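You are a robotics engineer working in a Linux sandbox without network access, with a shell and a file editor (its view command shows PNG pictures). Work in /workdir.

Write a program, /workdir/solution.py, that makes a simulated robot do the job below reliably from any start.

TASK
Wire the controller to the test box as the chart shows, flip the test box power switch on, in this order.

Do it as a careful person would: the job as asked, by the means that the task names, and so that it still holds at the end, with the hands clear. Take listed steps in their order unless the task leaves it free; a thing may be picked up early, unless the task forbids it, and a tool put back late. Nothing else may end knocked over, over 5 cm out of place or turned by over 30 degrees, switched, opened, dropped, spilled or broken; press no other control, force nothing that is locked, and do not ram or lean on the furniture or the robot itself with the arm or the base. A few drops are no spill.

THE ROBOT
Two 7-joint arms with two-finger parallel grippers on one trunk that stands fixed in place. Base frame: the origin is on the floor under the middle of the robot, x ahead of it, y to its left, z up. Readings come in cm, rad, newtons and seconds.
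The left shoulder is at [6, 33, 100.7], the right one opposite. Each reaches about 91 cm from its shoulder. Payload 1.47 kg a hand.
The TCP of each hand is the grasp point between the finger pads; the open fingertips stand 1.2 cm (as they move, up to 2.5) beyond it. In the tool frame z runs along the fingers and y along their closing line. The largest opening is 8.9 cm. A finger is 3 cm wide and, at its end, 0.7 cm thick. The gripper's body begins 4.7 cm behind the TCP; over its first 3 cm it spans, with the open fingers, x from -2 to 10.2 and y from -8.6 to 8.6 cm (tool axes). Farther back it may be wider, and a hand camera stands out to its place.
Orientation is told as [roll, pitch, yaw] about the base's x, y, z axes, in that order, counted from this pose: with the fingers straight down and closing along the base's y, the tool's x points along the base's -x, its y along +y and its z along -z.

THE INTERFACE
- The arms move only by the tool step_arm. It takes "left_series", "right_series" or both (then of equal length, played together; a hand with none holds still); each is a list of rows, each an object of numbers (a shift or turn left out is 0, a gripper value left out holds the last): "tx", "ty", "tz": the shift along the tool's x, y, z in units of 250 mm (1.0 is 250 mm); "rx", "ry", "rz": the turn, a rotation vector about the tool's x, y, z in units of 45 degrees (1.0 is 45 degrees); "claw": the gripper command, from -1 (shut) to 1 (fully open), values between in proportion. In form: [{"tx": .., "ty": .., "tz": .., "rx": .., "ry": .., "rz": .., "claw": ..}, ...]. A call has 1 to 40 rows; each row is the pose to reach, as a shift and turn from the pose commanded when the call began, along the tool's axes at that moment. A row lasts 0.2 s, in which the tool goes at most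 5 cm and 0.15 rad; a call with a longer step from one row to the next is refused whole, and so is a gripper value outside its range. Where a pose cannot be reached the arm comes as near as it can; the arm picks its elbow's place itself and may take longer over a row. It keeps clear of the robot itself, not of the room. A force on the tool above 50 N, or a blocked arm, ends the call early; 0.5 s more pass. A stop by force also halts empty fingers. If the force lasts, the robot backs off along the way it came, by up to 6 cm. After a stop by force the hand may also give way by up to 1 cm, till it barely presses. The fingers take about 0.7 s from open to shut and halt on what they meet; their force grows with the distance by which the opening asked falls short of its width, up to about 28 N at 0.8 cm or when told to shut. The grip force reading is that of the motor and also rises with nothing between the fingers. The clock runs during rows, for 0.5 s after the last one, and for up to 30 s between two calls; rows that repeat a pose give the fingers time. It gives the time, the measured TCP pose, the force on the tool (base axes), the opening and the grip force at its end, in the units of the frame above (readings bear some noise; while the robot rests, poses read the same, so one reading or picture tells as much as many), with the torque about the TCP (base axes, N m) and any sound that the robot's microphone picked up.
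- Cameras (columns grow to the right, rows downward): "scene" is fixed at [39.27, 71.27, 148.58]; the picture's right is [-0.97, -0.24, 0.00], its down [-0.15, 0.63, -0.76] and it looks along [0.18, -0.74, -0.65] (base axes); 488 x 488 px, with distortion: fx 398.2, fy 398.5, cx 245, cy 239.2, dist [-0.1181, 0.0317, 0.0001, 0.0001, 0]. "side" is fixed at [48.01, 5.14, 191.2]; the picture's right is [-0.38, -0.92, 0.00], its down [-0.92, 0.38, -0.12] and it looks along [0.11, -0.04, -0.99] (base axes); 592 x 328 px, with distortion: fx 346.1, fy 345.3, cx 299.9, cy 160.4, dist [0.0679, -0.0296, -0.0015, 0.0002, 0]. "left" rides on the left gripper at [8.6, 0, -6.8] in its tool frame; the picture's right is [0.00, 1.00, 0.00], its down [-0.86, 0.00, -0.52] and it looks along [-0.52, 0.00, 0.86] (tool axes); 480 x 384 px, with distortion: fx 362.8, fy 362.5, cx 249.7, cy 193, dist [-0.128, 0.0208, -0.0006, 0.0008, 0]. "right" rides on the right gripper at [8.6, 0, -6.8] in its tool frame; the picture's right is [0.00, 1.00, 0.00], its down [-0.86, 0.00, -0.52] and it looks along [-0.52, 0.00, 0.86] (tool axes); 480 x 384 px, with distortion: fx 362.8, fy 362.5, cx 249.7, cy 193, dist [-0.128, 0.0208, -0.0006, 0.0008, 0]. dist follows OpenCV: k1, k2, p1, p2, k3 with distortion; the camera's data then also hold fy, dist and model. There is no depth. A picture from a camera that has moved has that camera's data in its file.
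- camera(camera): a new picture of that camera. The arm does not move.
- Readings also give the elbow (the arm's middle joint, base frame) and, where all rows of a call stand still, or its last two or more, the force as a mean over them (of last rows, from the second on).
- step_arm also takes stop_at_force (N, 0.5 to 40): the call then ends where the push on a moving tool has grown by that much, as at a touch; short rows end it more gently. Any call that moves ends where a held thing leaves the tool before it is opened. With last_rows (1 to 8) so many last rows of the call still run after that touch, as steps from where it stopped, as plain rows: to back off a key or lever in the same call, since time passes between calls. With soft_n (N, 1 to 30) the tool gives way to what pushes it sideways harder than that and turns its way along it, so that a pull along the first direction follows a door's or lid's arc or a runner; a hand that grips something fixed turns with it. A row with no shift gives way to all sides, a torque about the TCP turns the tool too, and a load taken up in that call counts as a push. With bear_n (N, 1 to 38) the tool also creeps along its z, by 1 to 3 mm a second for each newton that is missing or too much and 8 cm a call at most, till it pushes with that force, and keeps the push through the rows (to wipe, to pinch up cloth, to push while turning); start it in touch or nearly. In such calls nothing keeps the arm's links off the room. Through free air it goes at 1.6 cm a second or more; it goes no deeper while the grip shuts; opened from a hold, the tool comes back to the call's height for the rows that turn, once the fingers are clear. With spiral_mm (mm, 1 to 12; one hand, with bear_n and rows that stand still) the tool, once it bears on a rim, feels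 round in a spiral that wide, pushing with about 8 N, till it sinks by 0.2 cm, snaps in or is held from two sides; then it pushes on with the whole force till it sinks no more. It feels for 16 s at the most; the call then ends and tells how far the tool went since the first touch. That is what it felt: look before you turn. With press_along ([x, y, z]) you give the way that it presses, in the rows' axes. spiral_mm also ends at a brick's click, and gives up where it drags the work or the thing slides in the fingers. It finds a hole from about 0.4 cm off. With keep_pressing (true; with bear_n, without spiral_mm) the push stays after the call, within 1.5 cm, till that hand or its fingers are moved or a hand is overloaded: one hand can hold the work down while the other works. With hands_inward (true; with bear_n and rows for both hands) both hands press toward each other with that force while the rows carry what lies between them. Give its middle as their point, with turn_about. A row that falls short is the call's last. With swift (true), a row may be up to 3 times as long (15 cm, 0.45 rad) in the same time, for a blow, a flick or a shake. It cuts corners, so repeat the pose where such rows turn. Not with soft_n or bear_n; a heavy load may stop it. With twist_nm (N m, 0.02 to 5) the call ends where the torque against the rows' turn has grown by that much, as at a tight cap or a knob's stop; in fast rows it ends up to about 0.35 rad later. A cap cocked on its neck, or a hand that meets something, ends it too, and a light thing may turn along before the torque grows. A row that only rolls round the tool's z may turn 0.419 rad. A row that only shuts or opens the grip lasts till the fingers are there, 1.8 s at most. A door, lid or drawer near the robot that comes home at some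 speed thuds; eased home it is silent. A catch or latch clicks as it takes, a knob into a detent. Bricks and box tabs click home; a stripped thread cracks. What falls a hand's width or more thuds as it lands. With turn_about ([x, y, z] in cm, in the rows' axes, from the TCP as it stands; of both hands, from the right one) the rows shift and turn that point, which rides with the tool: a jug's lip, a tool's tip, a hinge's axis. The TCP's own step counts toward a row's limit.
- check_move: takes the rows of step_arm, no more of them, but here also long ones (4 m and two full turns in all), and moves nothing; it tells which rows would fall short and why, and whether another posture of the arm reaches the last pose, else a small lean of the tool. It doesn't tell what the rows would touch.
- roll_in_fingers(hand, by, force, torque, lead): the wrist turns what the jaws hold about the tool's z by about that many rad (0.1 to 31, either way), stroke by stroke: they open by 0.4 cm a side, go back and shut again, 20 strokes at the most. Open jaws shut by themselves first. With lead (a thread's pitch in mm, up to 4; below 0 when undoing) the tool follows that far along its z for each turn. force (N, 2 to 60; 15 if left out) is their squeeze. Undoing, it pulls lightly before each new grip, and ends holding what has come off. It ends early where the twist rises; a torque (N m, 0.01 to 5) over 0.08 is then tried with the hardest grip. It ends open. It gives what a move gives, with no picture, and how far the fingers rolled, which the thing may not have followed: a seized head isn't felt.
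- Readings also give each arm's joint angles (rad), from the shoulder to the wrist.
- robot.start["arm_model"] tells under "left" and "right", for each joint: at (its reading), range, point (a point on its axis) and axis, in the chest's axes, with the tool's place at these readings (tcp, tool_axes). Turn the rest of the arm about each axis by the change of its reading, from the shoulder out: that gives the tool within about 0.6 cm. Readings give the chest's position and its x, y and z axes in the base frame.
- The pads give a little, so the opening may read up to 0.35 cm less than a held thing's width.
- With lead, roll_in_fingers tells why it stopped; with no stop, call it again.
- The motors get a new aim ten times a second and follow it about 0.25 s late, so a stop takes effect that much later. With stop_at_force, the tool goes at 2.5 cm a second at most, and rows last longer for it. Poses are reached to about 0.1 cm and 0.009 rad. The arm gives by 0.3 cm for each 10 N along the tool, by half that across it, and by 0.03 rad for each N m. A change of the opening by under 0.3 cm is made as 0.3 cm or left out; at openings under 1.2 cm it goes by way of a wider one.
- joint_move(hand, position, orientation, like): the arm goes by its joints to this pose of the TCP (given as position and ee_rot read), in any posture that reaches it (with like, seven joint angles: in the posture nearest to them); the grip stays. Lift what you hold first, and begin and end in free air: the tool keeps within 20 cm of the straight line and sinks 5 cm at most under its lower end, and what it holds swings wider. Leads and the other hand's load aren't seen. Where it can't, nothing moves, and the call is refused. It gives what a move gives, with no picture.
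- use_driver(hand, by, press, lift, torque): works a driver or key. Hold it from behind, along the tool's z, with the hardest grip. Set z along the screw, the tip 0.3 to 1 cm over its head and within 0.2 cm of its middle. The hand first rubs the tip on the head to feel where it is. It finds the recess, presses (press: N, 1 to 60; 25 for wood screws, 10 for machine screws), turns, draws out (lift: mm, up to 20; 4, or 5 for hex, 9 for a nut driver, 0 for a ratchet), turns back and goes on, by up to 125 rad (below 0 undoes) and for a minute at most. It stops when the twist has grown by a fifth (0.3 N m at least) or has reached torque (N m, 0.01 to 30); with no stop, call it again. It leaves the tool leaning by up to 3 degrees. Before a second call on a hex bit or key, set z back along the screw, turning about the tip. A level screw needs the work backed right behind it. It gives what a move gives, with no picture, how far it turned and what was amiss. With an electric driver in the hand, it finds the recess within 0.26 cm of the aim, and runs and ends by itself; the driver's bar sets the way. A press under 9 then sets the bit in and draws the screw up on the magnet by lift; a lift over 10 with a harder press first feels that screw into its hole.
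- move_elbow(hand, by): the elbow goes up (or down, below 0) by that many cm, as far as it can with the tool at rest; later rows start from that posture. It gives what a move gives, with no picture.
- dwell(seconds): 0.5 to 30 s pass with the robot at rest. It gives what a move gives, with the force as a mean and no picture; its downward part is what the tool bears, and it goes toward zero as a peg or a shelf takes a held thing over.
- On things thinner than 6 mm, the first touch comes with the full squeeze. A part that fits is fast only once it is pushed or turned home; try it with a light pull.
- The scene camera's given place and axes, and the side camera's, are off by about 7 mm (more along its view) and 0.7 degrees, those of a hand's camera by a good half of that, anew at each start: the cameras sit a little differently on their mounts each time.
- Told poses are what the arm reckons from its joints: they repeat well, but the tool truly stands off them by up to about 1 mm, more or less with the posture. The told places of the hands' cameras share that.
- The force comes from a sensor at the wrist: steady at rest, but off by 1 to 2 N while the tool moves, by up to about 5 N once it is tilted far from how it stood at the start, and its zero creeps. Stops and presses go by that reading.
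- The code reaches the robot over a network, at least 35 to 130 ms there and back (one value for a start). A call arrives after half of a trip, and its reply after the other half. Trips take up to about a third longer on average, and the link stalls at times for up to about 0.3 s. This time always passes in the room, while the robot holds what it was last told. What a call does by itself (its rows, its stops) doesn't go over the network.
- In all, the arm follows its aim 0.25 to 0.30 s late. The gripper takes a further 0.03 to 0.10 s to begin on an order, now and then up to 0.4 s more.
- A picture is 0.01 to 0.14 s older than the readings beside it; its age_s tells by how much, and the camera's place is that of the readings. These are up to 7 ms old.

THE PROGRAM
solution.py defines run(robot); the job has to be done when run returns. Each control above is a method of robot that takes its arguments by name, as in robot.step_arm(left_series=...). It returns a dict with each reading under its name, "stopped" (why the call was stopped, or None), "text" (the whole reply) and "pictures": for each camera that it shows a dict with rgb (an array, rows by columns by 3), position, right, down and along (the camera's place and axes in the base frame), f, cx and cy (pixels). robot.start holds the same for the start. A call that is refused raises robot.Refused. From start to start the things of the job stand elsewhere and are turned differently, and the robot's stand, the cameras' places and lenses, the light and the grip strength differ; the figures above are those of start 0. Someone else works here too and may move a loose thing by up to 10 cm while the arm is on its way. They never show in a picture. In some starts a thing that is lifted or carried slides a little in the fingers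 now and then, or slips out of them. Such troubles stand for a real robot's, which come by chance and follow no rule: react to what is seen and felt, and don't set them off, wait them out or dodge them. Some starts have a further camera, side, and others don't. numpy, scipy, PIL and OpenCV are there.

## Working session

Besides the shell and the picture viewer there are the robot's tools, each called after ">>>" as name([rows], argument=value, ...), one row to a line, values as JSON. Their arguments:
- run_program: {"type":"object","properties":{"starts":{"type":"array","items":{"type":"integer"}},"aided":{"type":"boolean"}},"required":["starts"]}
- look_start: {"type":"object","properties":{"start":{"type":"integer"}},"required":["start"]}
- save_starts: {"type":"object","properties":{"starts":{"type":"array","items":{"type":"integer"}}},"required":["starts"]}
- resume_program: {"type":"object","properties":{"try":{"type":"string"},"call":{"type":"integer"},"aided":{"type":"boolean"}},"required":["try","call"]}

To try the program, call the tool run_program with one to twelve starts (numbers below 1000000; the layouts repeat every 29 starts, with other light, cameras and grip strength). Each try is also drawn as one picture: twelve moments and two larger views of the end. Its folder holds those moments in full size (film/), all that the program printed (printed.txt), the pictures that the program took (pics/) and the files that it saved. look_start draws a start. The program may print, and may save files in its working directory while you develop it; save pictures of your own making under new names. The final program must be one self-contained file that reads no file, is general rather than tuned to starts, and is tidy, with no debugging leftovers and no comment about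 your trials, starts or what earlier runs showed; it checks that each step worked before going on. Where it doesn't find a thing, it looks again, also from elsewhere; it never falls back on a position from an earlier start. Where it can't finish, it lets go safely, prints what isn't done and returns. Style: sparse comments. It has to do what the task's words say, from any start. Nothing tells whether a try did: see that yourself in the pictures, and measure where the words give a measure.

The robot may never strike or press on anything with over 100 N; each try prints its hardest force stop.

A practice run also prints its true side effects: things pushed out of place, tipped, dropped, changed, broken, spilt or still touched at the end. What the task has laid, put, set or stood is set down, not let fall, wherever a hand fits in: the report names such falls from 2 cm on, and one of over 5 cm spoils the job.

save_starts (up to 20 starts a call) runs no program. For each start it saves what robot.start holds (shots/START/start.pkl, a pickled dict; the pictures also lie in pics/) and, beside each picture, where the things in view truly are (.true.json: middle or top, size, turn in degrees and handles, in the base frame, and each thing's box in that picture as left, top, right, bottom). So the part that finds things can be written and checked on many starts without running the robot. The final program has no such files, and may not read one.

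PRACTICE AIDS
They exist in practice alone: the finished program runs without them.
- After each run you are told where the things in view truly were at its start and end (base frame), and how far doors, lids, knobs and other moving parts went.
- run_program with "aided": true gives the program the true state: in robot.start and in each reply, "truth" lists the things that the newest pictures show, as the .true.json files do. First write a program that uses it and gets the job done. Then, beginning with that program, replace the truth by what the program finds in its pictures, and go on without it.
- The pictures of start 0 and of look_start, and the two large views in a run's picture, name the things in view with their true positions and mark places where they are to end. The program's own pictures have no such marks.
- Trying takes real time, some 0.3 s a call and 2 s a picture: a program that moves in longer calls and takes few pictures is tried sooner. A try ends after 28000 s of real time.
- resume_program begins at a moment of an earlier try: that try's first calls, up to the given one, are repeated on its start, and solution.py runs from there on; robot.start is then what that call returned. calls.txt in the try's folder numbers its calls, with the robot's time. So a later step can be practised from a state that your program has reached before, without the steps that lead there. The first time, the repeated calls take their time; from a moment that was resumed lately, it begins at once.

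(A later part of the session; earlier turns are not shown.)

```bash
cd /workdir && cat src/p1_head.py src/p3_arm.py
```

```text
"""Wire the controller to the test box, like to like, then turn the test box on.

The left hand serves the controller and the right hand the test box.
Lengths are in cm and angles in degrees.
"""
import itertools
from collections import Counter
from dataclasses import dataclass
from functools import cache

import cv2
import numpy as np
from scipy import ndimage
from scipy.optimize import least_squares, minimize
from scipy.spatial.transform import Rotation

COLOURS = ("red", "black", "yellow", "green", "blue")
SIDE = {"left": 1, "right": -1}
OTHER = {"left": "right", "right": "left"}
UP = np.array([0.0, 0.0, 1.0])
FINGERS_DOWN = np.diag([-1.0, 1.0, -1.0])

# Boxes, in their own frames: origin at the middle socket, x into the box, z up.
BOX_NAME = {"left": "controller", "right": "test box"}
SOCKET_ORDER = {"left": COLOURS, "right": ("yellow", "green", "blue", "red", "black")}
SOCKET_PITCH = 4.2
SOCKET_HEIGHT = 4.5
RING_RADIUS = 1.07
BOX_FAR_CORNER = {"left": (9.0, 11.6, 4.0), "right": (11.0, 12.0, 4.5)}
KNOB_TOP = np.array([5.5, 4.0, 6.9])

# Plugs, along their axis from the middle of the body.
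PIN_TIP, BODY_HALF, TAIL_END = 3.05, 1.55, -2.5
PIN_RADIUS, BODY_RADIUS, TAIL_RADIUS = 0.2, 0.65, 0.28
LEAD_SPAN = 55.0

# The hand, in tool axes.
FULL_OPENING = 8.88
CAMERA = np.array([8.6, 0.0, -6.8])
CAMERA_AXIS = np.array([-0.52, 0.0, 0.86])
UPRIGHT_REACH = 69.5


class GiveUp(Exception):
    pass


def unit(v):
    v = np.asarray(v, float)
    return v / np.linalg.norm(v, axis=-1, keepdims=True)


def grid(*ranges):
    return np.stack(np.meshgrid(*ranges, indexing="ij"), -1).reshape(-1, len(ranges))


def ramp(x, low, high):
    return np.clip((x - low) / (high - low), 0, 1)


def direction(yaw):
    return np.array([np.cos(np.radians(yaw)), np.sin(np.radians(yaw)), 0.0])


def heading(v):
    return np.degrees(np.arctan2(v[1], v[0]))


def wrapped(angle, near=0.0):
    return near + (angle - near + 180) % 360 - 180


def turned(axis, angle):
    return Rotation.from_rotvec(unit(axis) * np.radians(angle)).as_matrix()


def attitude(yaw, lean=0.0, roll=0.0):
    """Tool axes; a positive lean swings the fingers away from the camera's side."""
    return Rotation.from_euler("xyz", [roll, -lean, yaw], degrees=True).as_matrix() @ FINGERS_DOWN


def angles_of(axes, near):
    roll, pitch, yaw = Rotation.from_matrix(axes @ FINGERS_DOWN).as_euler("xyz", degrees=True)
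    return wrapped(yaw, near), -pitch, roll


class Frame:
    def __init__(self, origin, axes):
        self.origin, self.axes = origin, axes

    def outer(self, local):
        return self.origin + np.asarray(local, float) @ self.axes.T

    def inner(self, points):
        return (np.asarray(points, float) - self.origin) @ self.axes


class Pose(Frame):
    def __init__(self, origin, angles):
        super().__init__(np.array(origin, float), attitude(*angles))
        self.angles = np.array(angles, float)

    @staticmethod
    def placing(local, point, angles):
        """The pose with these angles that puts a point of the tool at a point of the room."""
        return Pose(point - attitude(*angles) @ np.asarray(local, float), angles)

    def shifted(self, by):
        return Pose(self.origin + by, self.angles)


class Box(Frame):
    def __init__(self, hand, middle, yaw):
        super().__init__(np.array(middle, float), turned(UP, yaw))
        self.hand, self.yaw = hand, yaw
        self.inward = self.axes[:, 0]
        self.bench = self.origin[2] - SOCKET_HEIGHT
        depth, half, top = BOX_FAR_CORNER[hand]
        self.low, self.high = np.array([0, -half, -SOCKET_HEIGHT]), np.array([depth, half, top])

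    def socket(self, colour):
        return self.outer([0, (2 - SOCKET_ORDER[self.hand].index(colour)) * SOCKET_PITCH, 0])

    def seated(self, colour, gap=0.0):
        return Plug(colour, self.socket(colour) - (BODY_HALF + gap) * self.inward, self.inward)

    def lane_distance(self, colour, points):
        """Distance from a seated plug, the stiff start of its lead and the space beneath them."""
        x, y, z = np.moveaxis((points - self.socket(colour)) @ self.axes, -1, 0)
        beyond = np.maximum(-x - 6.0, 0)
        radius = np.where(x > -2 * BODY_HALF - 0.3, BODY_RADIUS, TAIL_RADIUS)
        return np.linalg.norm([beyond, y, np.maximum(z, 0)], axis=0) - radius

    def corners(self):
        return self.outer(grid(*zip(self.low, self.high)))

    def distance(self, points):
        excess = np.abs(self.inner(points) - (self.low + self.high) / 2) - (self.high - self.low) / 2
        return np.linalg.norm(np.maximum(excess, 0), axis=-1) + np.minimum(excess.max(-1), 0)


@dataclass
class Plug:
    colour: str
    middle: np.ndarray
    axis: np.ndarray
    score: float = 0.0

    def at(self, along):
        return self.middle + np.multiply.outer(along, self.axis)

    def within(self, frame):
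        return Plug(self.colour, frame.inner(self.middle), self.axis @ frame.axes)

    def tipping(self):
        """For a held plug, the tool's lean in radians at which it lies level."""
        return np.arctan2(self.axis[2], -self.axis[0])

    def distance(self, points):
        along = np.clip((points - self.middle) @ self.axis, -BODY_HALF, BODY_HALF)
        return np.linalg.norm(points - self.at(along), axis=-1) - BODY_RADIUS


def finger_reach(opening):
    return 2.5 - 1.3 * (max(opening - 1.5, 0) / 7.4) ** 2


def finger_corners(opening, sign):
    tip, inner = finger_reach(opening), opening / 2
    profile = [(inner, tip), (inner + 0.7, tip), (inner + 1.4, tip - 1.15),
               (inner + 1.8, tip - 4.4), (inner, tip - 4.4)]
    return np.array([(x, sign * y, z) for x in (-1.5, 1.5) for y, z in profile])


@cache
def gripper_points(opening):
    """Points on the outside of the fingers, links, housing and camera, in tool axes."""
    tip, inner = finger_reach(opening), opening / 2
    outlines = [(1.5, [(inner, tip), (inner + 0.7, tip), (inner + 1.4, tip - 1.15), (inner + 1.8, tip - 4.4)]),
                (0.8, [(inner + 1.8, tip - 3.6), (inner + 5.2, tip - 6.5), (inner + 4.8, tip - 8.0)])]
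    parts = []
    for half, line in outlines:
        line = np.concatenate([np.linspace(a, b, 5) for a, b in zip(line, line[1:])])
        parts += [np.c_[np.full(len(line), x), sign * line[:, 0], line[:, 1]]
                  for x in np.linspace(-half, half, 5) for sign in (-1, 1)]
    parts.append(grid([-2.4, 0, 2.4], np.linspace(-5.3, 5.3, 7), [-4.7, -6, -7.5]))
    parts.append(grid([-5.8, -4.5], [-2.5, 0, 2.5], [-8.2]))
    parts.append(grid([7, 8.6, 10.3], [-1.6, 1.6], [-4.7, -6.5]))
    return np.concatenate(parts)




class Arm:
    def __init__(self, robot, hand):
        self.robot, self.hand, self.side = robot, hand, SIDE[hand]
        self.middle_yaw = 135 * self.side
        self.shoulder = np.array(robot.start["chest position"]) + [6, 33 * self.side, 0]
        self.mount = np.zeros(6)
        self.held = None
        self.read(robot.start)
        self.aim = self.tool

    def read(self, reply):
        roll, pitch, yaw = np.degrees(reply[f"{self.hand}_ee_rot"])
        self.tool = Pose(reply[f"{self.hand}_position"], (wrapped(yaw, self.middle_yaw), -pitch, roll))
        self.opening = reply[f"{self.hand}_opening"]
        self.heard = str(reply.get("heard", ""))

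    def play(self, rows, **options):
        reply = self.robot.step_arm(**{f"{self.hand}_series": rows}, **options)
        self.read(reply)
        #> log_call(self, reply, options)
        return reply

    def row(self, pose):
        shift = self.aim.inner(pose.origin) / 25
        turn = Rotation.from_matrix(self.aim.axes.T @ pose.axes).as_rotvec(degrees=True) / 45
        return dict(zip(("tx", "ty", "tz", "rx", "ry", "rz"), map(float, (*shift, *turn))))

    def path(self, goals, step, turn=7.0):
        poses = [self.aim]
        for goal in goals:
            start = poses[-1]
            shift, change = goal.origin - start.origin, goal.angles - start.angles
            count = int(max(np.linalg.norm(shift) / step, np.abs(change).sum() / turn)) + 1
            poses += [Pose(start.origin + shift * k / count, start.angles + change * k / count)
                      for k in range(1, count + 1)]
        return poses[1:]

    def move(self, *goals, step=3.5, turn=7.0, opening=None, **options):
        """Go through these poses; False if the hand was stopped or fell short."""
        poses = self.path(goals, step, turn)
        claw = {} if opening is None else {"claw": self.claw(opening)}
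        while poses:
            count = sum(abs(pose.angles[0] - self.aim.angles[0]) < 150 for pose in poses[:39])
            part, poses = poses[:count], poses[count:]
            end = part[-1]
            reply = self.play([{**self.row(pose), **claw} for pose in part + [end]], **options)
            miss, twist = self.tool.origin - end.origin, wrapped(self.tool.angles - end.angles)
            if reply["stopped"] or np.linalg.norm(miss) > 0.5 or np.abs(twist).max() > 4:
                #> log("   SHORT", miss, twist, str(reply["stopped"])[:100])
                self.aim = self.tool
                return False
            self.aim = Pose(end.origin + 0.3 * miss, end.angles + 0.3 * twist)
        return True

    def rise(self, height, **options):
        return self.move(self.aim.shifted(height * UP), step=1.5, **options)

    def can_reach(self, pose):
        rows = [self.row(p) for p in self.path([pose], 15, 30)]
        reply = self.robot.check_move(**{f"{self.hand}_series": rows})
        #> log("check", pose.origin, pose.angles, reply["text"][:200])
        return "fall short" not in reply["text"]

    @staticmethod
    def claw(opening):
        return float(np.clip(2 * opening / FULL_OPENING - 1, -1, 1))

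    def grip(self, opening):
        self.play([{"claw": self.claw(opening)}])

    def press(self, point, way, rows, **options):
        """Bear with a point of the tool along a direction."""
        self.play([{}] * rows, press_along=(way @ self.aim.axes).tolist(), turn_about=point.tolist(), **options)
        self.aim = self.tool

    def look(self):
        reply = self.robot.camera(camera=self.hand)
        #> log_picture(self, reply)
        return View(reply["pictures"][self.hand], self.mount)

    def look_past_fingers(self):
        view = self.look()
        for sign in (-1, 1):
            view.hide(self.tool.outer(finger_corners(self.opening, sign)), 6)
        return view

    def look_at(self, target, distance, angles):
        yaw, lean, roll = angles
        pose = Pose.placing(CAMERA + distance * CAMERA_AXIS, target, (self.side * yaw, lean, self.side * roll))
        self.move(pose, opening=FULL_OPENING)
        return self.look_past_fingers()

    def stretch(self, point):
        """How far a point lies beyond what the hand reaches upright."""
        return np.linalg.norm((point - self.shoulder)[:2]) - UPRIGHT_REACH
```

```bash
cd /workdir && cat src/p4_job.py
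```

```text
@dataclass
class Grip:
    kind: str
    pose: Pose
    opening: float
    cost: float


# Distance, then yaw, lean and roll of the left hand; mirrored for the right.
BOX_VIEWS = [(30, (10, 15, 0)), (24, (55, 20, 0)), (22, (25, 15, -25)), (20, (5, 35, 0)),
             (22, (0, 15, 22)), (24, (0, -5, 0)), (18, (0, 10, 0))]
SEAT_VIEWS = [(24, (0, -5, 0)), (23, (40, 0, 0)), (22, (0, 0, 20)), (22, (10, 25, -10))]
# Camera before the boxes, outward of the gap between them and above the bench; yaw.
BENCH_VIEWS = [(12, 22, 35, 90), (8, 28, 33, 5), (12, 8, 33, 90), (10, 14, 28, 10), (8, 40, 35, 90),
               (22, 26, 35, 60), (12, -8, 35, 90)]
HOVER = 7.5
CARRY_FORCE = 7
MOST_TRIES = 8


class Job:
    def __init__(self, robot):
        self.robot = robot
        self.arms = {hand: Arm(robot, hand) for hand in SIDE}
        self.boxes = {}
        self.seated = {hand: set() for hand in SIDE}
        self.tries = Counter()
        self.bench_view, self.lying = None, []
        self.switched_on = False

    def run(self):
        self.locate_boxes()
        for _ in range(4):
            while any([self.serve(arm) for arm in self.arms.values()]):
                pass
            if all([self.inspect(arm) for arm in self.arms.values()]):
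                break
        else:
            raise GiveUp("the wiring could not be finished")
        self.switch_on(self.arms["right"])

    # Finding the boxes

    def locate_boxes(self):
        pictures = self.robot.start["pictures"]
        views = {hand: View(pictures[hand], np.zeros(6)) for hand in SIDE if hand in pictures}
        for arm in self.arms.values():
            self.park(arm)
        for hand, arm in self.arms.items():
            for view in itertools.chain([views[h] for h in (hand, OTHER[hand]) if h in views], self.sweep(arm)):
                box = find_box(view, hand)
                if box and self.calibrate(arm, box):
                    break
            else:
                raise GiveUp(f"the {BOX_NAME[hand]} was not found")
            self.park(arm)

    def park(self, arm):
        if arm.aim.origin[2] < 92:
            arm.rise(92 - arm.aim.origin[2])
        arm.move(Pose([40, 42 * arm.side, 104], (30 * arm.side, 0, 0)))

    def sweep(self, arm):
        for lean, outward in itertools.product((10, -10), (15, 35, -5)):
            arm.move(Pose([35, outward * arm.side, 108], (5 * arm.side, lean, 0)), opening=FULL_OPENING)
            yield arm.look_past_fingers()

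    def calibrate(self, arm, box):
        """Sight the box from several sides to fix both its place and the hand camera's."""
        sightings = []
        for distance, angles in BOX_VIEWS:
            view = arm.look_at(box.origin, distance, angles)
            if not sightings:
                box = find_box(view, arm.hand)
                if box is None:
                    return False
            sightings.append((view, measure_rings(view, box, 0.9)))
            box, arm.mount = adjust(sightings, box, arm.mount)
        #> log_box(arm, box, sightings)
        if sum(len(rings) for _, rings in sightings) < 2.5 * len(sightings):
            arm.mount = np.zeros(6)
            return False
        self.boxes[arm.hand] = box
        return True

    # Finding and choosing a plug

    def outward(self, arm, point):
        gap = np.mean([box.origin for box in self.boxes.values()], axis=0)
        return arm.side * (point - gap) @ self.boxes[arm.hand].axes[:, 1]

    def go_above_bench(self, arm, before, outward, height, yaw):
        box = self.boxes[arm.hand]
        eye = box.outer([-before, arm.side * (outward - self.outward(arm, box.origin)), height - SOCKET_HEIGHT])
        arm.move(Pose.placing(CAMERA, eye, (arm.side * yaw, -20, 0)), opening=FULL_OPENING)

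    def look_at_bench(self, arm):
        view = arm.look_past_fingers()
        for box in self.boxes.values():
            view.hide(box.corners())
        return view

    def lying_plugs(self, arm, view, colour, around, radius):
        seats = view.project([box.seated(colour).middle for box in self.boxes.values()])
        return [plug for plug in find_plugs(view, colour, self.boxes[arm.hand].bench, around, radius)
                if np.linalg.norm(view.project(plug.middle) - seats, axis=1).min() > 18]

    def survey(self, arm, wanted):
        """This hand's end of each wanted lead, from the first viewpoint that shows any."""
        for number, place in enumerate(BENCH_VIEWS):
            if number == 2:
                self.park(self.arms[OTHER[arm.hand]])
            self.go_above_bench(arm, *place)
            view = self.bench_view = self.look_at_bench(arm)
            view.keep_to_bench()
            below = view.on_level(view.centre, self.boxes[arm.hand].bench)[0]
            self.lying = [plug for colour in COLOURS for plug in self.lying_plugs(arm, view, colour, below, 26)]
            ends = []
            for colour in wanted:
                mine = [p for p in self.lying if p.colour == colour
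                        and (self.outward(arm, p.middle) > 0 or colour in self.seated[OTHER[arm.hand]])]
                if mine:
                    ends.append(max(mine, key=lambda p: min(p.score, 0.65) + 0.002 * self.outward(arm, p.middle)))
            #> log_plugs("survey", arm, self.lying)
            if ends:
                return ends
        return []

    def is_cramped(self, arm, plug):
        """Whether the box, or leads that will be plugged into it, keep the fingers from this plug."""
        seats = [(arm.hand, colour) for colour in COLOURS if colour != plug.colour]
        return self.clearance(next(self.grips(arm, plug, self.bench_view)), seats) < 0.35

    def choose(self, arm, candidates, ends):
        """The plug that is easiest to take and whose lead will least cover those still lying."""
        box = self.boxes[arm.hand]
        socket = {p.colour: self.outward(arm, box.socket(p.colour)) for p in ends}
        place = {p.colour: self.outward(arm, p.middle) for p in ends}

        def covering(order):
            return sum(2 * ramp(socket[a] + 7 - place[b], 0, 10) + 0.1 * (socket[a] > socket[b])
                       for a, b in itertools.combinations(order, 2))

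        def cost(plug):
            grip = self.plan_grip(arm, plug, self.bench_view)
            rest = itertools.permutations(c for c in socket if c != plug.colour)
            return (min(covering((plug.colour, *order)) for order in rest) + 1.5 * self.tries[arm.hand, plug.colour]
                    + (0.3 * grip.cost if grip else 5) + 3 * max(0.7 - plug.score, 0))

        return min(candidates, key=cost)

    # Gripping

    def clearance(self, grip, seats):
        points = grip.pose.outer(gripper_points(grip.opening))
        return min([box.distance(points).min() for box in self.boxes.values()]
                   + [self.boxes[hand].lane_distance(colour, points).min() for hand, colour in seats])

    def grips(self, arm, plug, view):
        """Grips across the body that serve for plugging in, and others that only serve to shift the plug."""
        box, yaw = self.boxes[arm.hand], heading(plug.axis)
        foreign = view.others(plug.colour)

        def pose(along, height, turn, lean, forward=0.0):
            point = plug.at(along) + (height - BODY_RADIUS) * UP
            return Pose.placing([-forward, 0, 2.5], point, (wrapped(yaw + turn, arm.middle_yaw), lean, 0))

        def across(kind, along, turn, lean, opening, cost):
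            swept = grid(np.linspace(-1.6, 1.6, 9), np.linspace(-1.9, 1.9, 20), [2.5])
            crowding = view.sample(foreign, pose(along, 0.3, turn, 0).outer(swept)).mean()
            height = 0.48 if crowding > 0.015 else 0.3
            return Grip(kind, pose(along, height, turn, lean), opening, cost + 8 * crowding)

        lean = 6 if arm.stretch(box.socket(plug.colour) - 2.5 * box.inward) > 0 else 2
        for opening, cost in ((2.3, 0), (1.9, 0.5)):
            for along, extra in ((-0.55, 0), (-0.9, 0.4)):
                yield across("plug", along, 0, lean, opening, cost + extra)
        for turn, lean, forward in itertools.product((-90, 90, -97, -83, 97, 83), (4, 8, 12, 16), (0, 0.5, 0.9, -0.7)):
            cost = 3 + 0.15 * abs(abs(turn) - 90) + 0.04 * lean + abs(forward) + 1.5 * (direction(yaw + turn) @ box.inward < 0)
            yield Grip("pinch", pose(0, 0.85, turn, lean, forward), 4.0, cost)
        for along, turn in itertools.product((0, -2.2, 2.2, -3.4), (0, 180)):
            yield across("drag", along, turn, 0, 2.1, 4 + 0.5 * abs(along))

    def plan_grip(self, arm, plug, view):
        neighbours = [p for p in self.lying if np.linalg.norm(p.middle - plug.middle) < 9 and p.colour != plug.colour]
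        seats = [(hand, colour) for hand in SIDE for colour in self.seated[hand]]
        options = []
        for grip in self.grips(arm, plug, view):
            points = grip.pose.outer(gripper_points(grip.opening))
            grip.cost += sum(12 * ramp(0.15 - p.distance(points).min(), 0, 0.5) for p in neighbours)
            grip.cost += 1.2 * self.tries[arm.hand, plug.colour, grip.kind]
            options.append(grip)
        for grip in sorted(options, key=lambda g: g.cost):
            yaw = arm.side * grip.pose.angles[0]
            if self.clearance(grip, seats) < (0.12 if grip.kind == "pinch" else 0.35) or yaw > 285:
                continue
            if yaw > 0 or arm.can_reach(grip.pose):
                return grip
        return None

    def pick(self, arm, plug):
        """Close in on a plug, following it if it has moved, and grip it; the grip used, or None."""
        grip = self.plan_grip(arm, plug, self.bench_view)
        for _ in range(4):
            if grip is None:
                return None
            hover = grip.pose.shifted(HOVER * UP)
            if arm.aim.origin[2] < hover.origin[2] + 4:
                arm.rise(5)
            arm.move(hover.shifted(4 * UP), hover, opening=grip.opening)
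            view = self.look_at_bench(arm)
            found = self.lying_plugs(arm, view, plug.colour, plug.middle, 13)
            #> log_plugs("hover " + grip.kind, arm, found)
            if not found:
                return None
            plug = found[0]
            grip = self.plan_grip(arm, plug, view)
            if (grip and np.linalg.norm((grip.pose.origin - hover.origin)[:2]) < 1.5
                    and abs(grip.pose.angles[0] - hover.angles[0]) < 20):
                break
        else:
            return None
        #> log("grip", grip.kind, grip.pose.origin, grip.pose.angles, grip.opening, round(grip.cost, 2))
        self.tries[arm.hand, plug.colour, grip.kind] += 1
        arm.move(grip.pose.shifted(5 * UP), opening=grip.opening)
        if arm.move(grip.pose.shifted(UP), step=1, stop_at_force=5):
            if grip.kind == "pinch":
                arm.move(grip.pose.shifted(-0.4 * UP), step=0.1, stop_at_force=2)
            else:
                arm.move(grip.pose, step=0.2, stop_at_force=4)
        if arm.tool.origin[2] < grip.pose.origin[2] + (0.7 if grip.kind == "pinch" else 0.45):
            arm.grip(0)
            #> arm.look()
            low, high = {"plug": (1.1, 1.5), "pinch": (2.7, 3.6), "drag": (0.1, 1.8)}[grip.kind]
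            if low < arm.opening < high:
                arm.held = plug.within(arm.tool)
                return grip
            arm.grip(grip.opening)
        arm.rise(HOVER)
        return None

    def way_out(self, arm, height):
        """Poses that lift the hand and draw it well clear of the boxes."""
        box = self.boxes[arm.hand]
        lifted = arm.aim.shifted(height * UP - 0.3 * box.inward)
        return [lifted, lifted.shifted(-max(7.5 + box.inner(lifted.origin)[0], 0) * box.inward)]

    def free_spot(self, arm, colour, near):
        box, view = self.boxes[arm.hand], self.bench_view
        spots = box.outer(grid(np.arange(-18, -9.5), arm.side * np.arange(0, 28), [BODY_RADIUS - SOCKET_HEIGHT]))
        patch = grid(np.linspace(-2.4, 2.4, 17), np.linspace(-4, 4, 9), [-0.4]) @ box.axes.T
        cost = 25 * (1 - view.sample("bench", spots[:, None] + patch).mean(1))
        cost += 0.12 * np.linalg.norm(spots - near, axis=1) + 0.15 * np.maximum(24 - self.outward(arm, spots), 0)
        if colour in self.seated[OTHER[arm.hand]]:
            anchor = self.boxes[OTHER[arm.hand]].socket(colour)
            cost += np.maximum(np.linalg.norm(spots - anchor, axis=1) - LEAD_SPAN, 0)
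        return spots[cost.argmin()]

    def set_down(self, arm):
        """Lay the held plug on a clear part of the bench, pin outward."""
        if arm.opening < 0.1:
            return self.let_go(arm)
        held, box = arm.held, self.boxes[arm.hand]
        here = arm.aim.outer(held.middle)
        height = max(box.bench + 2.8 - here[2], 0)
        turn = wrapped(box.yaw + 90 * arm.side - heading(arm.aim.axes @ held.axis))
        yaw = arm.side * np.clip(arm.side * (arm.aim.angles[0] + turn), 0, 270)
        goal = Pose.placing(held.middle, self.free_spot(arm, held.colour, here), (yaw, *arm.aim.angles[1:]))
        path = self.way_out(arm, height)
        above = goal.shifted((path[-1].origin[2] - goal.origin[2]) * UP)
        #> log("set down", goal.origin, goal.angles)
        arm.move(*path, above, step=1.5, stop_at_force=CARRY_FORCE)
        arm.move(arm.aim.shifted((goal.origin[2] + 0.1 - arm.aim.origin[2]) * UP), step=0.3, stop_at_force=3)
        #> arm.look()
        self.let_go(arm)

    def let_go(self, arm):
        arm.grip(max(arm.opening + 0.9, 2.2))
        arm.held = None
        arm.move(arm.aim.shifted(HOVER * UP - 0.3 * self.boxes[arm.hand].inward), step=1.5)

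    # Plugging in

    def facing_socket(self, arm, gap, above=0.0):
        """The pose with the held pin at a gap before its socket, as level as the box allows."""
        held, box = arm.held, self.boxes[arm.hand]
        tip, socket = held.at(PIN_TIP), box.socket(held.colour)
        level = np.degrees(held.tipping())
        least = 2 if arm.stretch(socket - 2.5 * box.inward) > 0 else -10
        for lean in np.arange(max(level, least), level + 4.5):
            home = Pose.placing(tip, socket + (PIN_TIP - BODY_HALF) * box.inward, (box.yaw, lean, 0))
            if box.distance(home.outer(gripper_points(2 * BODY_RADIUS))).min() > 0.05:
                return Pose.placing(tip, socket - gap * box.inward + above * UP, home.angles)
        return None

    def push_home(self, arm):
        box, tip = self.boxes[arm.hand], arm.held.at(PIN_TIP)
        arm.press(tip, box.inward, 3, bear_n=32, spiral_mm=4)
        if "snap" not in arm.heard and box.inner(arm.tool.outer(tip))[0] > 0.3:
            arm.press(tip, box.inward, 15, bear_n=38)
        return "snap" in arm.heard

    def plug_in(self, arm):
        box, colour = self.boxes[arm.hand], arm.held.colour
        arm.held.middle[1], arm.held.axis[1] = 0, 0
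        path = self.way_out(arm, 6)
        for _ in range(3):
            waiting = self.facing_socket(arm, 5, 2)
            if waiting is None or not arm.move(*path, waiting, step=2, stop_at_force=CARRY_FORCE) or arm.opening < 1:
                return False
            seen = find_held(arm.look(), arm.tool, arm.held)
            #> log_held(arm, seen)
            if seen.score > 0.3:
                arm.held = seen
            if self.facing_socket(arm, 0) is None:
                return False
            arm.move(self.facing_socket(arm, 2.5, 0.3), self.facing_socket(arm, 0.5), step=1, stop_at_force=6)
            #> arm.look(); log_aim(arm, box)
            if self.push_home(arm):
                return True
            #> arm.look(); log_aim(arm, box)
            arm.move(arm.aim.shifted(-3.5 * box.inward), step=0.5)
            path = []
        return False

    def serve(self, arm):
        """Deal with one more plug on this hand's side; False when there is nothing left to try."""
        hand = arm.hand
        wanted = [c for c in COLOURS if c not in self.seated[hand] and self.tries[hand, c] < MOST_TRIES]
        ends = self.survey(arm, wanted) if wanted else []
        if ends:
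            cramped = [p for p in ends if self.is_cramped(arm, p)]
            plug = self.choose(arm, cramped or ends, ends)
            #> log("== chosen", hand, plug.colour, [p.colour for p in cramped])
            grip = self.pick(arm, plug)
            to_plug_in = grip and grip.kind == "plug" and len(cramped) < 2
            if to_plug_in and self.plug_in(arm):
                self.seated[hand].add(plug.colour)
                self.let_go(arm)
            elif grip:
                self.set_down(arm)
            elif cramped and (self.tries[hand, plug.colour] >= 2 or not self.plan_grip(arm, plug, self.bench_view)):
                self.make_room(arm, plug)
            self.tries[hand, plug.colour] += 0.3 if grip and not to_plug_in else 1
            #> log("== result", hand, plug.colour, grip and (grip.kind if to_plug_in else "shift-" + grip.kind), plug.colour in self.seated[hand])
        self.go_above_bench(arm, *BENCH_VIEWS[0])
        return bool(ends)

    def inspect(self, arm):
        """Check every socket of this hand's box by sight."""
        box = self.boxes[arm.hand]
        best = dict.fromkeys(COLOURS, (0.0, 0.0))
        for distance, angles in SEAT_VIEWS:
            view = arm.look_at(box.origin - 2 * box.inward, distance, angles)
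            best = {colour: max(best[colour], find_seated(view, box, colour)) for colour in COLOURS}
            #> log("seats", arm.hand, *[np.round(best[c], 2) for c in COLOURS])
            if all(score > 0.5 and gap < 0.45 for score, gap in best.values()):
                break
        self.seated[arm.hand] = {colour for colour, (score, gap) in best.items() if score > 0.35 and gap < 0.45}
        for colour, (score, gap) in best.items():
            if score > 0.35 and gap >= 0.45:
                self.reseat(arm, box.seated(colour, gap))
        self.go_above_bench(arm, *BENCH_VIEWS[0])
        return all(score > 0.35 and gap < 0.45 for score, gap in best.values())

    def grip_in_socket(self, arm, plug):
        lean = 6 if arm.stretch(plug.middle - plug.axis) > 0 else 2
        pose = Pose.placing([0, 0, 2.0], plug.at(-0.7), (self.boxes[arm.hand].yaw, lean, 0))
        arm.move(pose.shifted(HOVER * UP - 3 * plug.axis), pose.shifted(4 * UP), opening=2.3)
        if arm.move(pose, step=0.5, stop_at_force=4):
            arm.grip(0)
            if 1.1 < arm.opening < 1.5:
                arm.held = plug.within(arm.tool)
        return arm.held is not None

    def reseat(self, arm, plug):
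        """Push home a plug that stands partly out of its socket."""
        if self.grip_in_socket(arm, plug):
            self.push_home(arm)
        self.let_go(arm)
        self.seated[arm.hand].add(plug.colour)

    def make_room(self, arm, plug):
        """Take out the lead that most hems in a lying plug."""
        box = self.boxes[arm.hand]
        gaps = {colour: box.lane_distance(colour, plug.middle) for colour in self.seated[arm.hand]}
        if not gaps or min(gaps.values()) > 5:
            return
        colour = min(gaps, key=gaps.get)
        #> log("== unplug", arm.hand, colour)
        if self.grip_in_socket(arm, box.seated(colour)):
            arm.move(arm.aim.shifted(-3.5 * box.inward), step=0.15, stop_at_force=40)
            self.seated[arm.hand].remove(colour)
            self.set_down(arm)
        else:
            self.let_go(arm)

    # Switching on

    def switch_on(self, arm):
        box = self.boxes[arm.hand]
        bar = box.outer(KNOB_TOP - 0.7 * UP)
        tilt = np.clip(2.3 * arm.stretch(bar), 0, 20)
        leaning = turned(np.cross(bar - arm.shoulder, UP), tilt)
        fork = 1.3 + 1.3 * np.tan(np.radians(tilt))

        def astride(pointer):
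            yaw = box.yaw + pointer - 180
            return Pose.placing([0, 0, 1.8], bar, angles_of(leaning @ attitude(yaw), yaw))

        pointer, standoff = 45, 9 * UP - 12 * box.inward
        arm.move(astride(pointer).shifted(standoff), opening=2.6)
        for _ in range(4):
            arm.move(astride(pointer).shifted(6 * UP))
            seen = find_pointer(arm.look(), box)
            #> log("pointer", seen, tilt)
            if seen is None:
                pointer = -pointer
                continue
            if seen < -39:
                self.switched_on = True
                break
            pointer = seen
            arm.move(astride(pointer).shifted(3 * UP))
            if arm.move(astride(pointer), step=0.5, stop_at_force=6):
                arm.grip(fork)
                play = np.degrees((fork - 0.85) / 3)
                arm.move(*map(astride, np.linspace(pointer, -45 - play - 2, 12)[1:]), turn=4, twist_nm=0.4)
                arm.grip(2.6)
                pointer = -45
            arm.rise(6)
        arm.move(astride(pointer).shifted(standoff))
        if not self.switched_on:
            raise GiveUp("the switch did not go over")

    def withdraw(self):
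        for arm in self.arms.values():
            if arm.held:
                self.set_down(arm)
            self.park(arm)

    def report(self):
        for hand in SIDE:
            for colour in COLOURS:
                if colour not in self.seated[hand]:
                    print(f"Not done: the {colour} lead is not plugged into the {BOX_NAME[hand]}.")
        if not self.switched_on:
            print("Not done: the test box is not switched on.")


def run(robot):
    job = Job(robot)
    try:
        job.run()
    except (GiveUp, robot.Refused) as reason:
        print(f"Stopping: {reason}.")
    job.withdraw()
    job.report()
```

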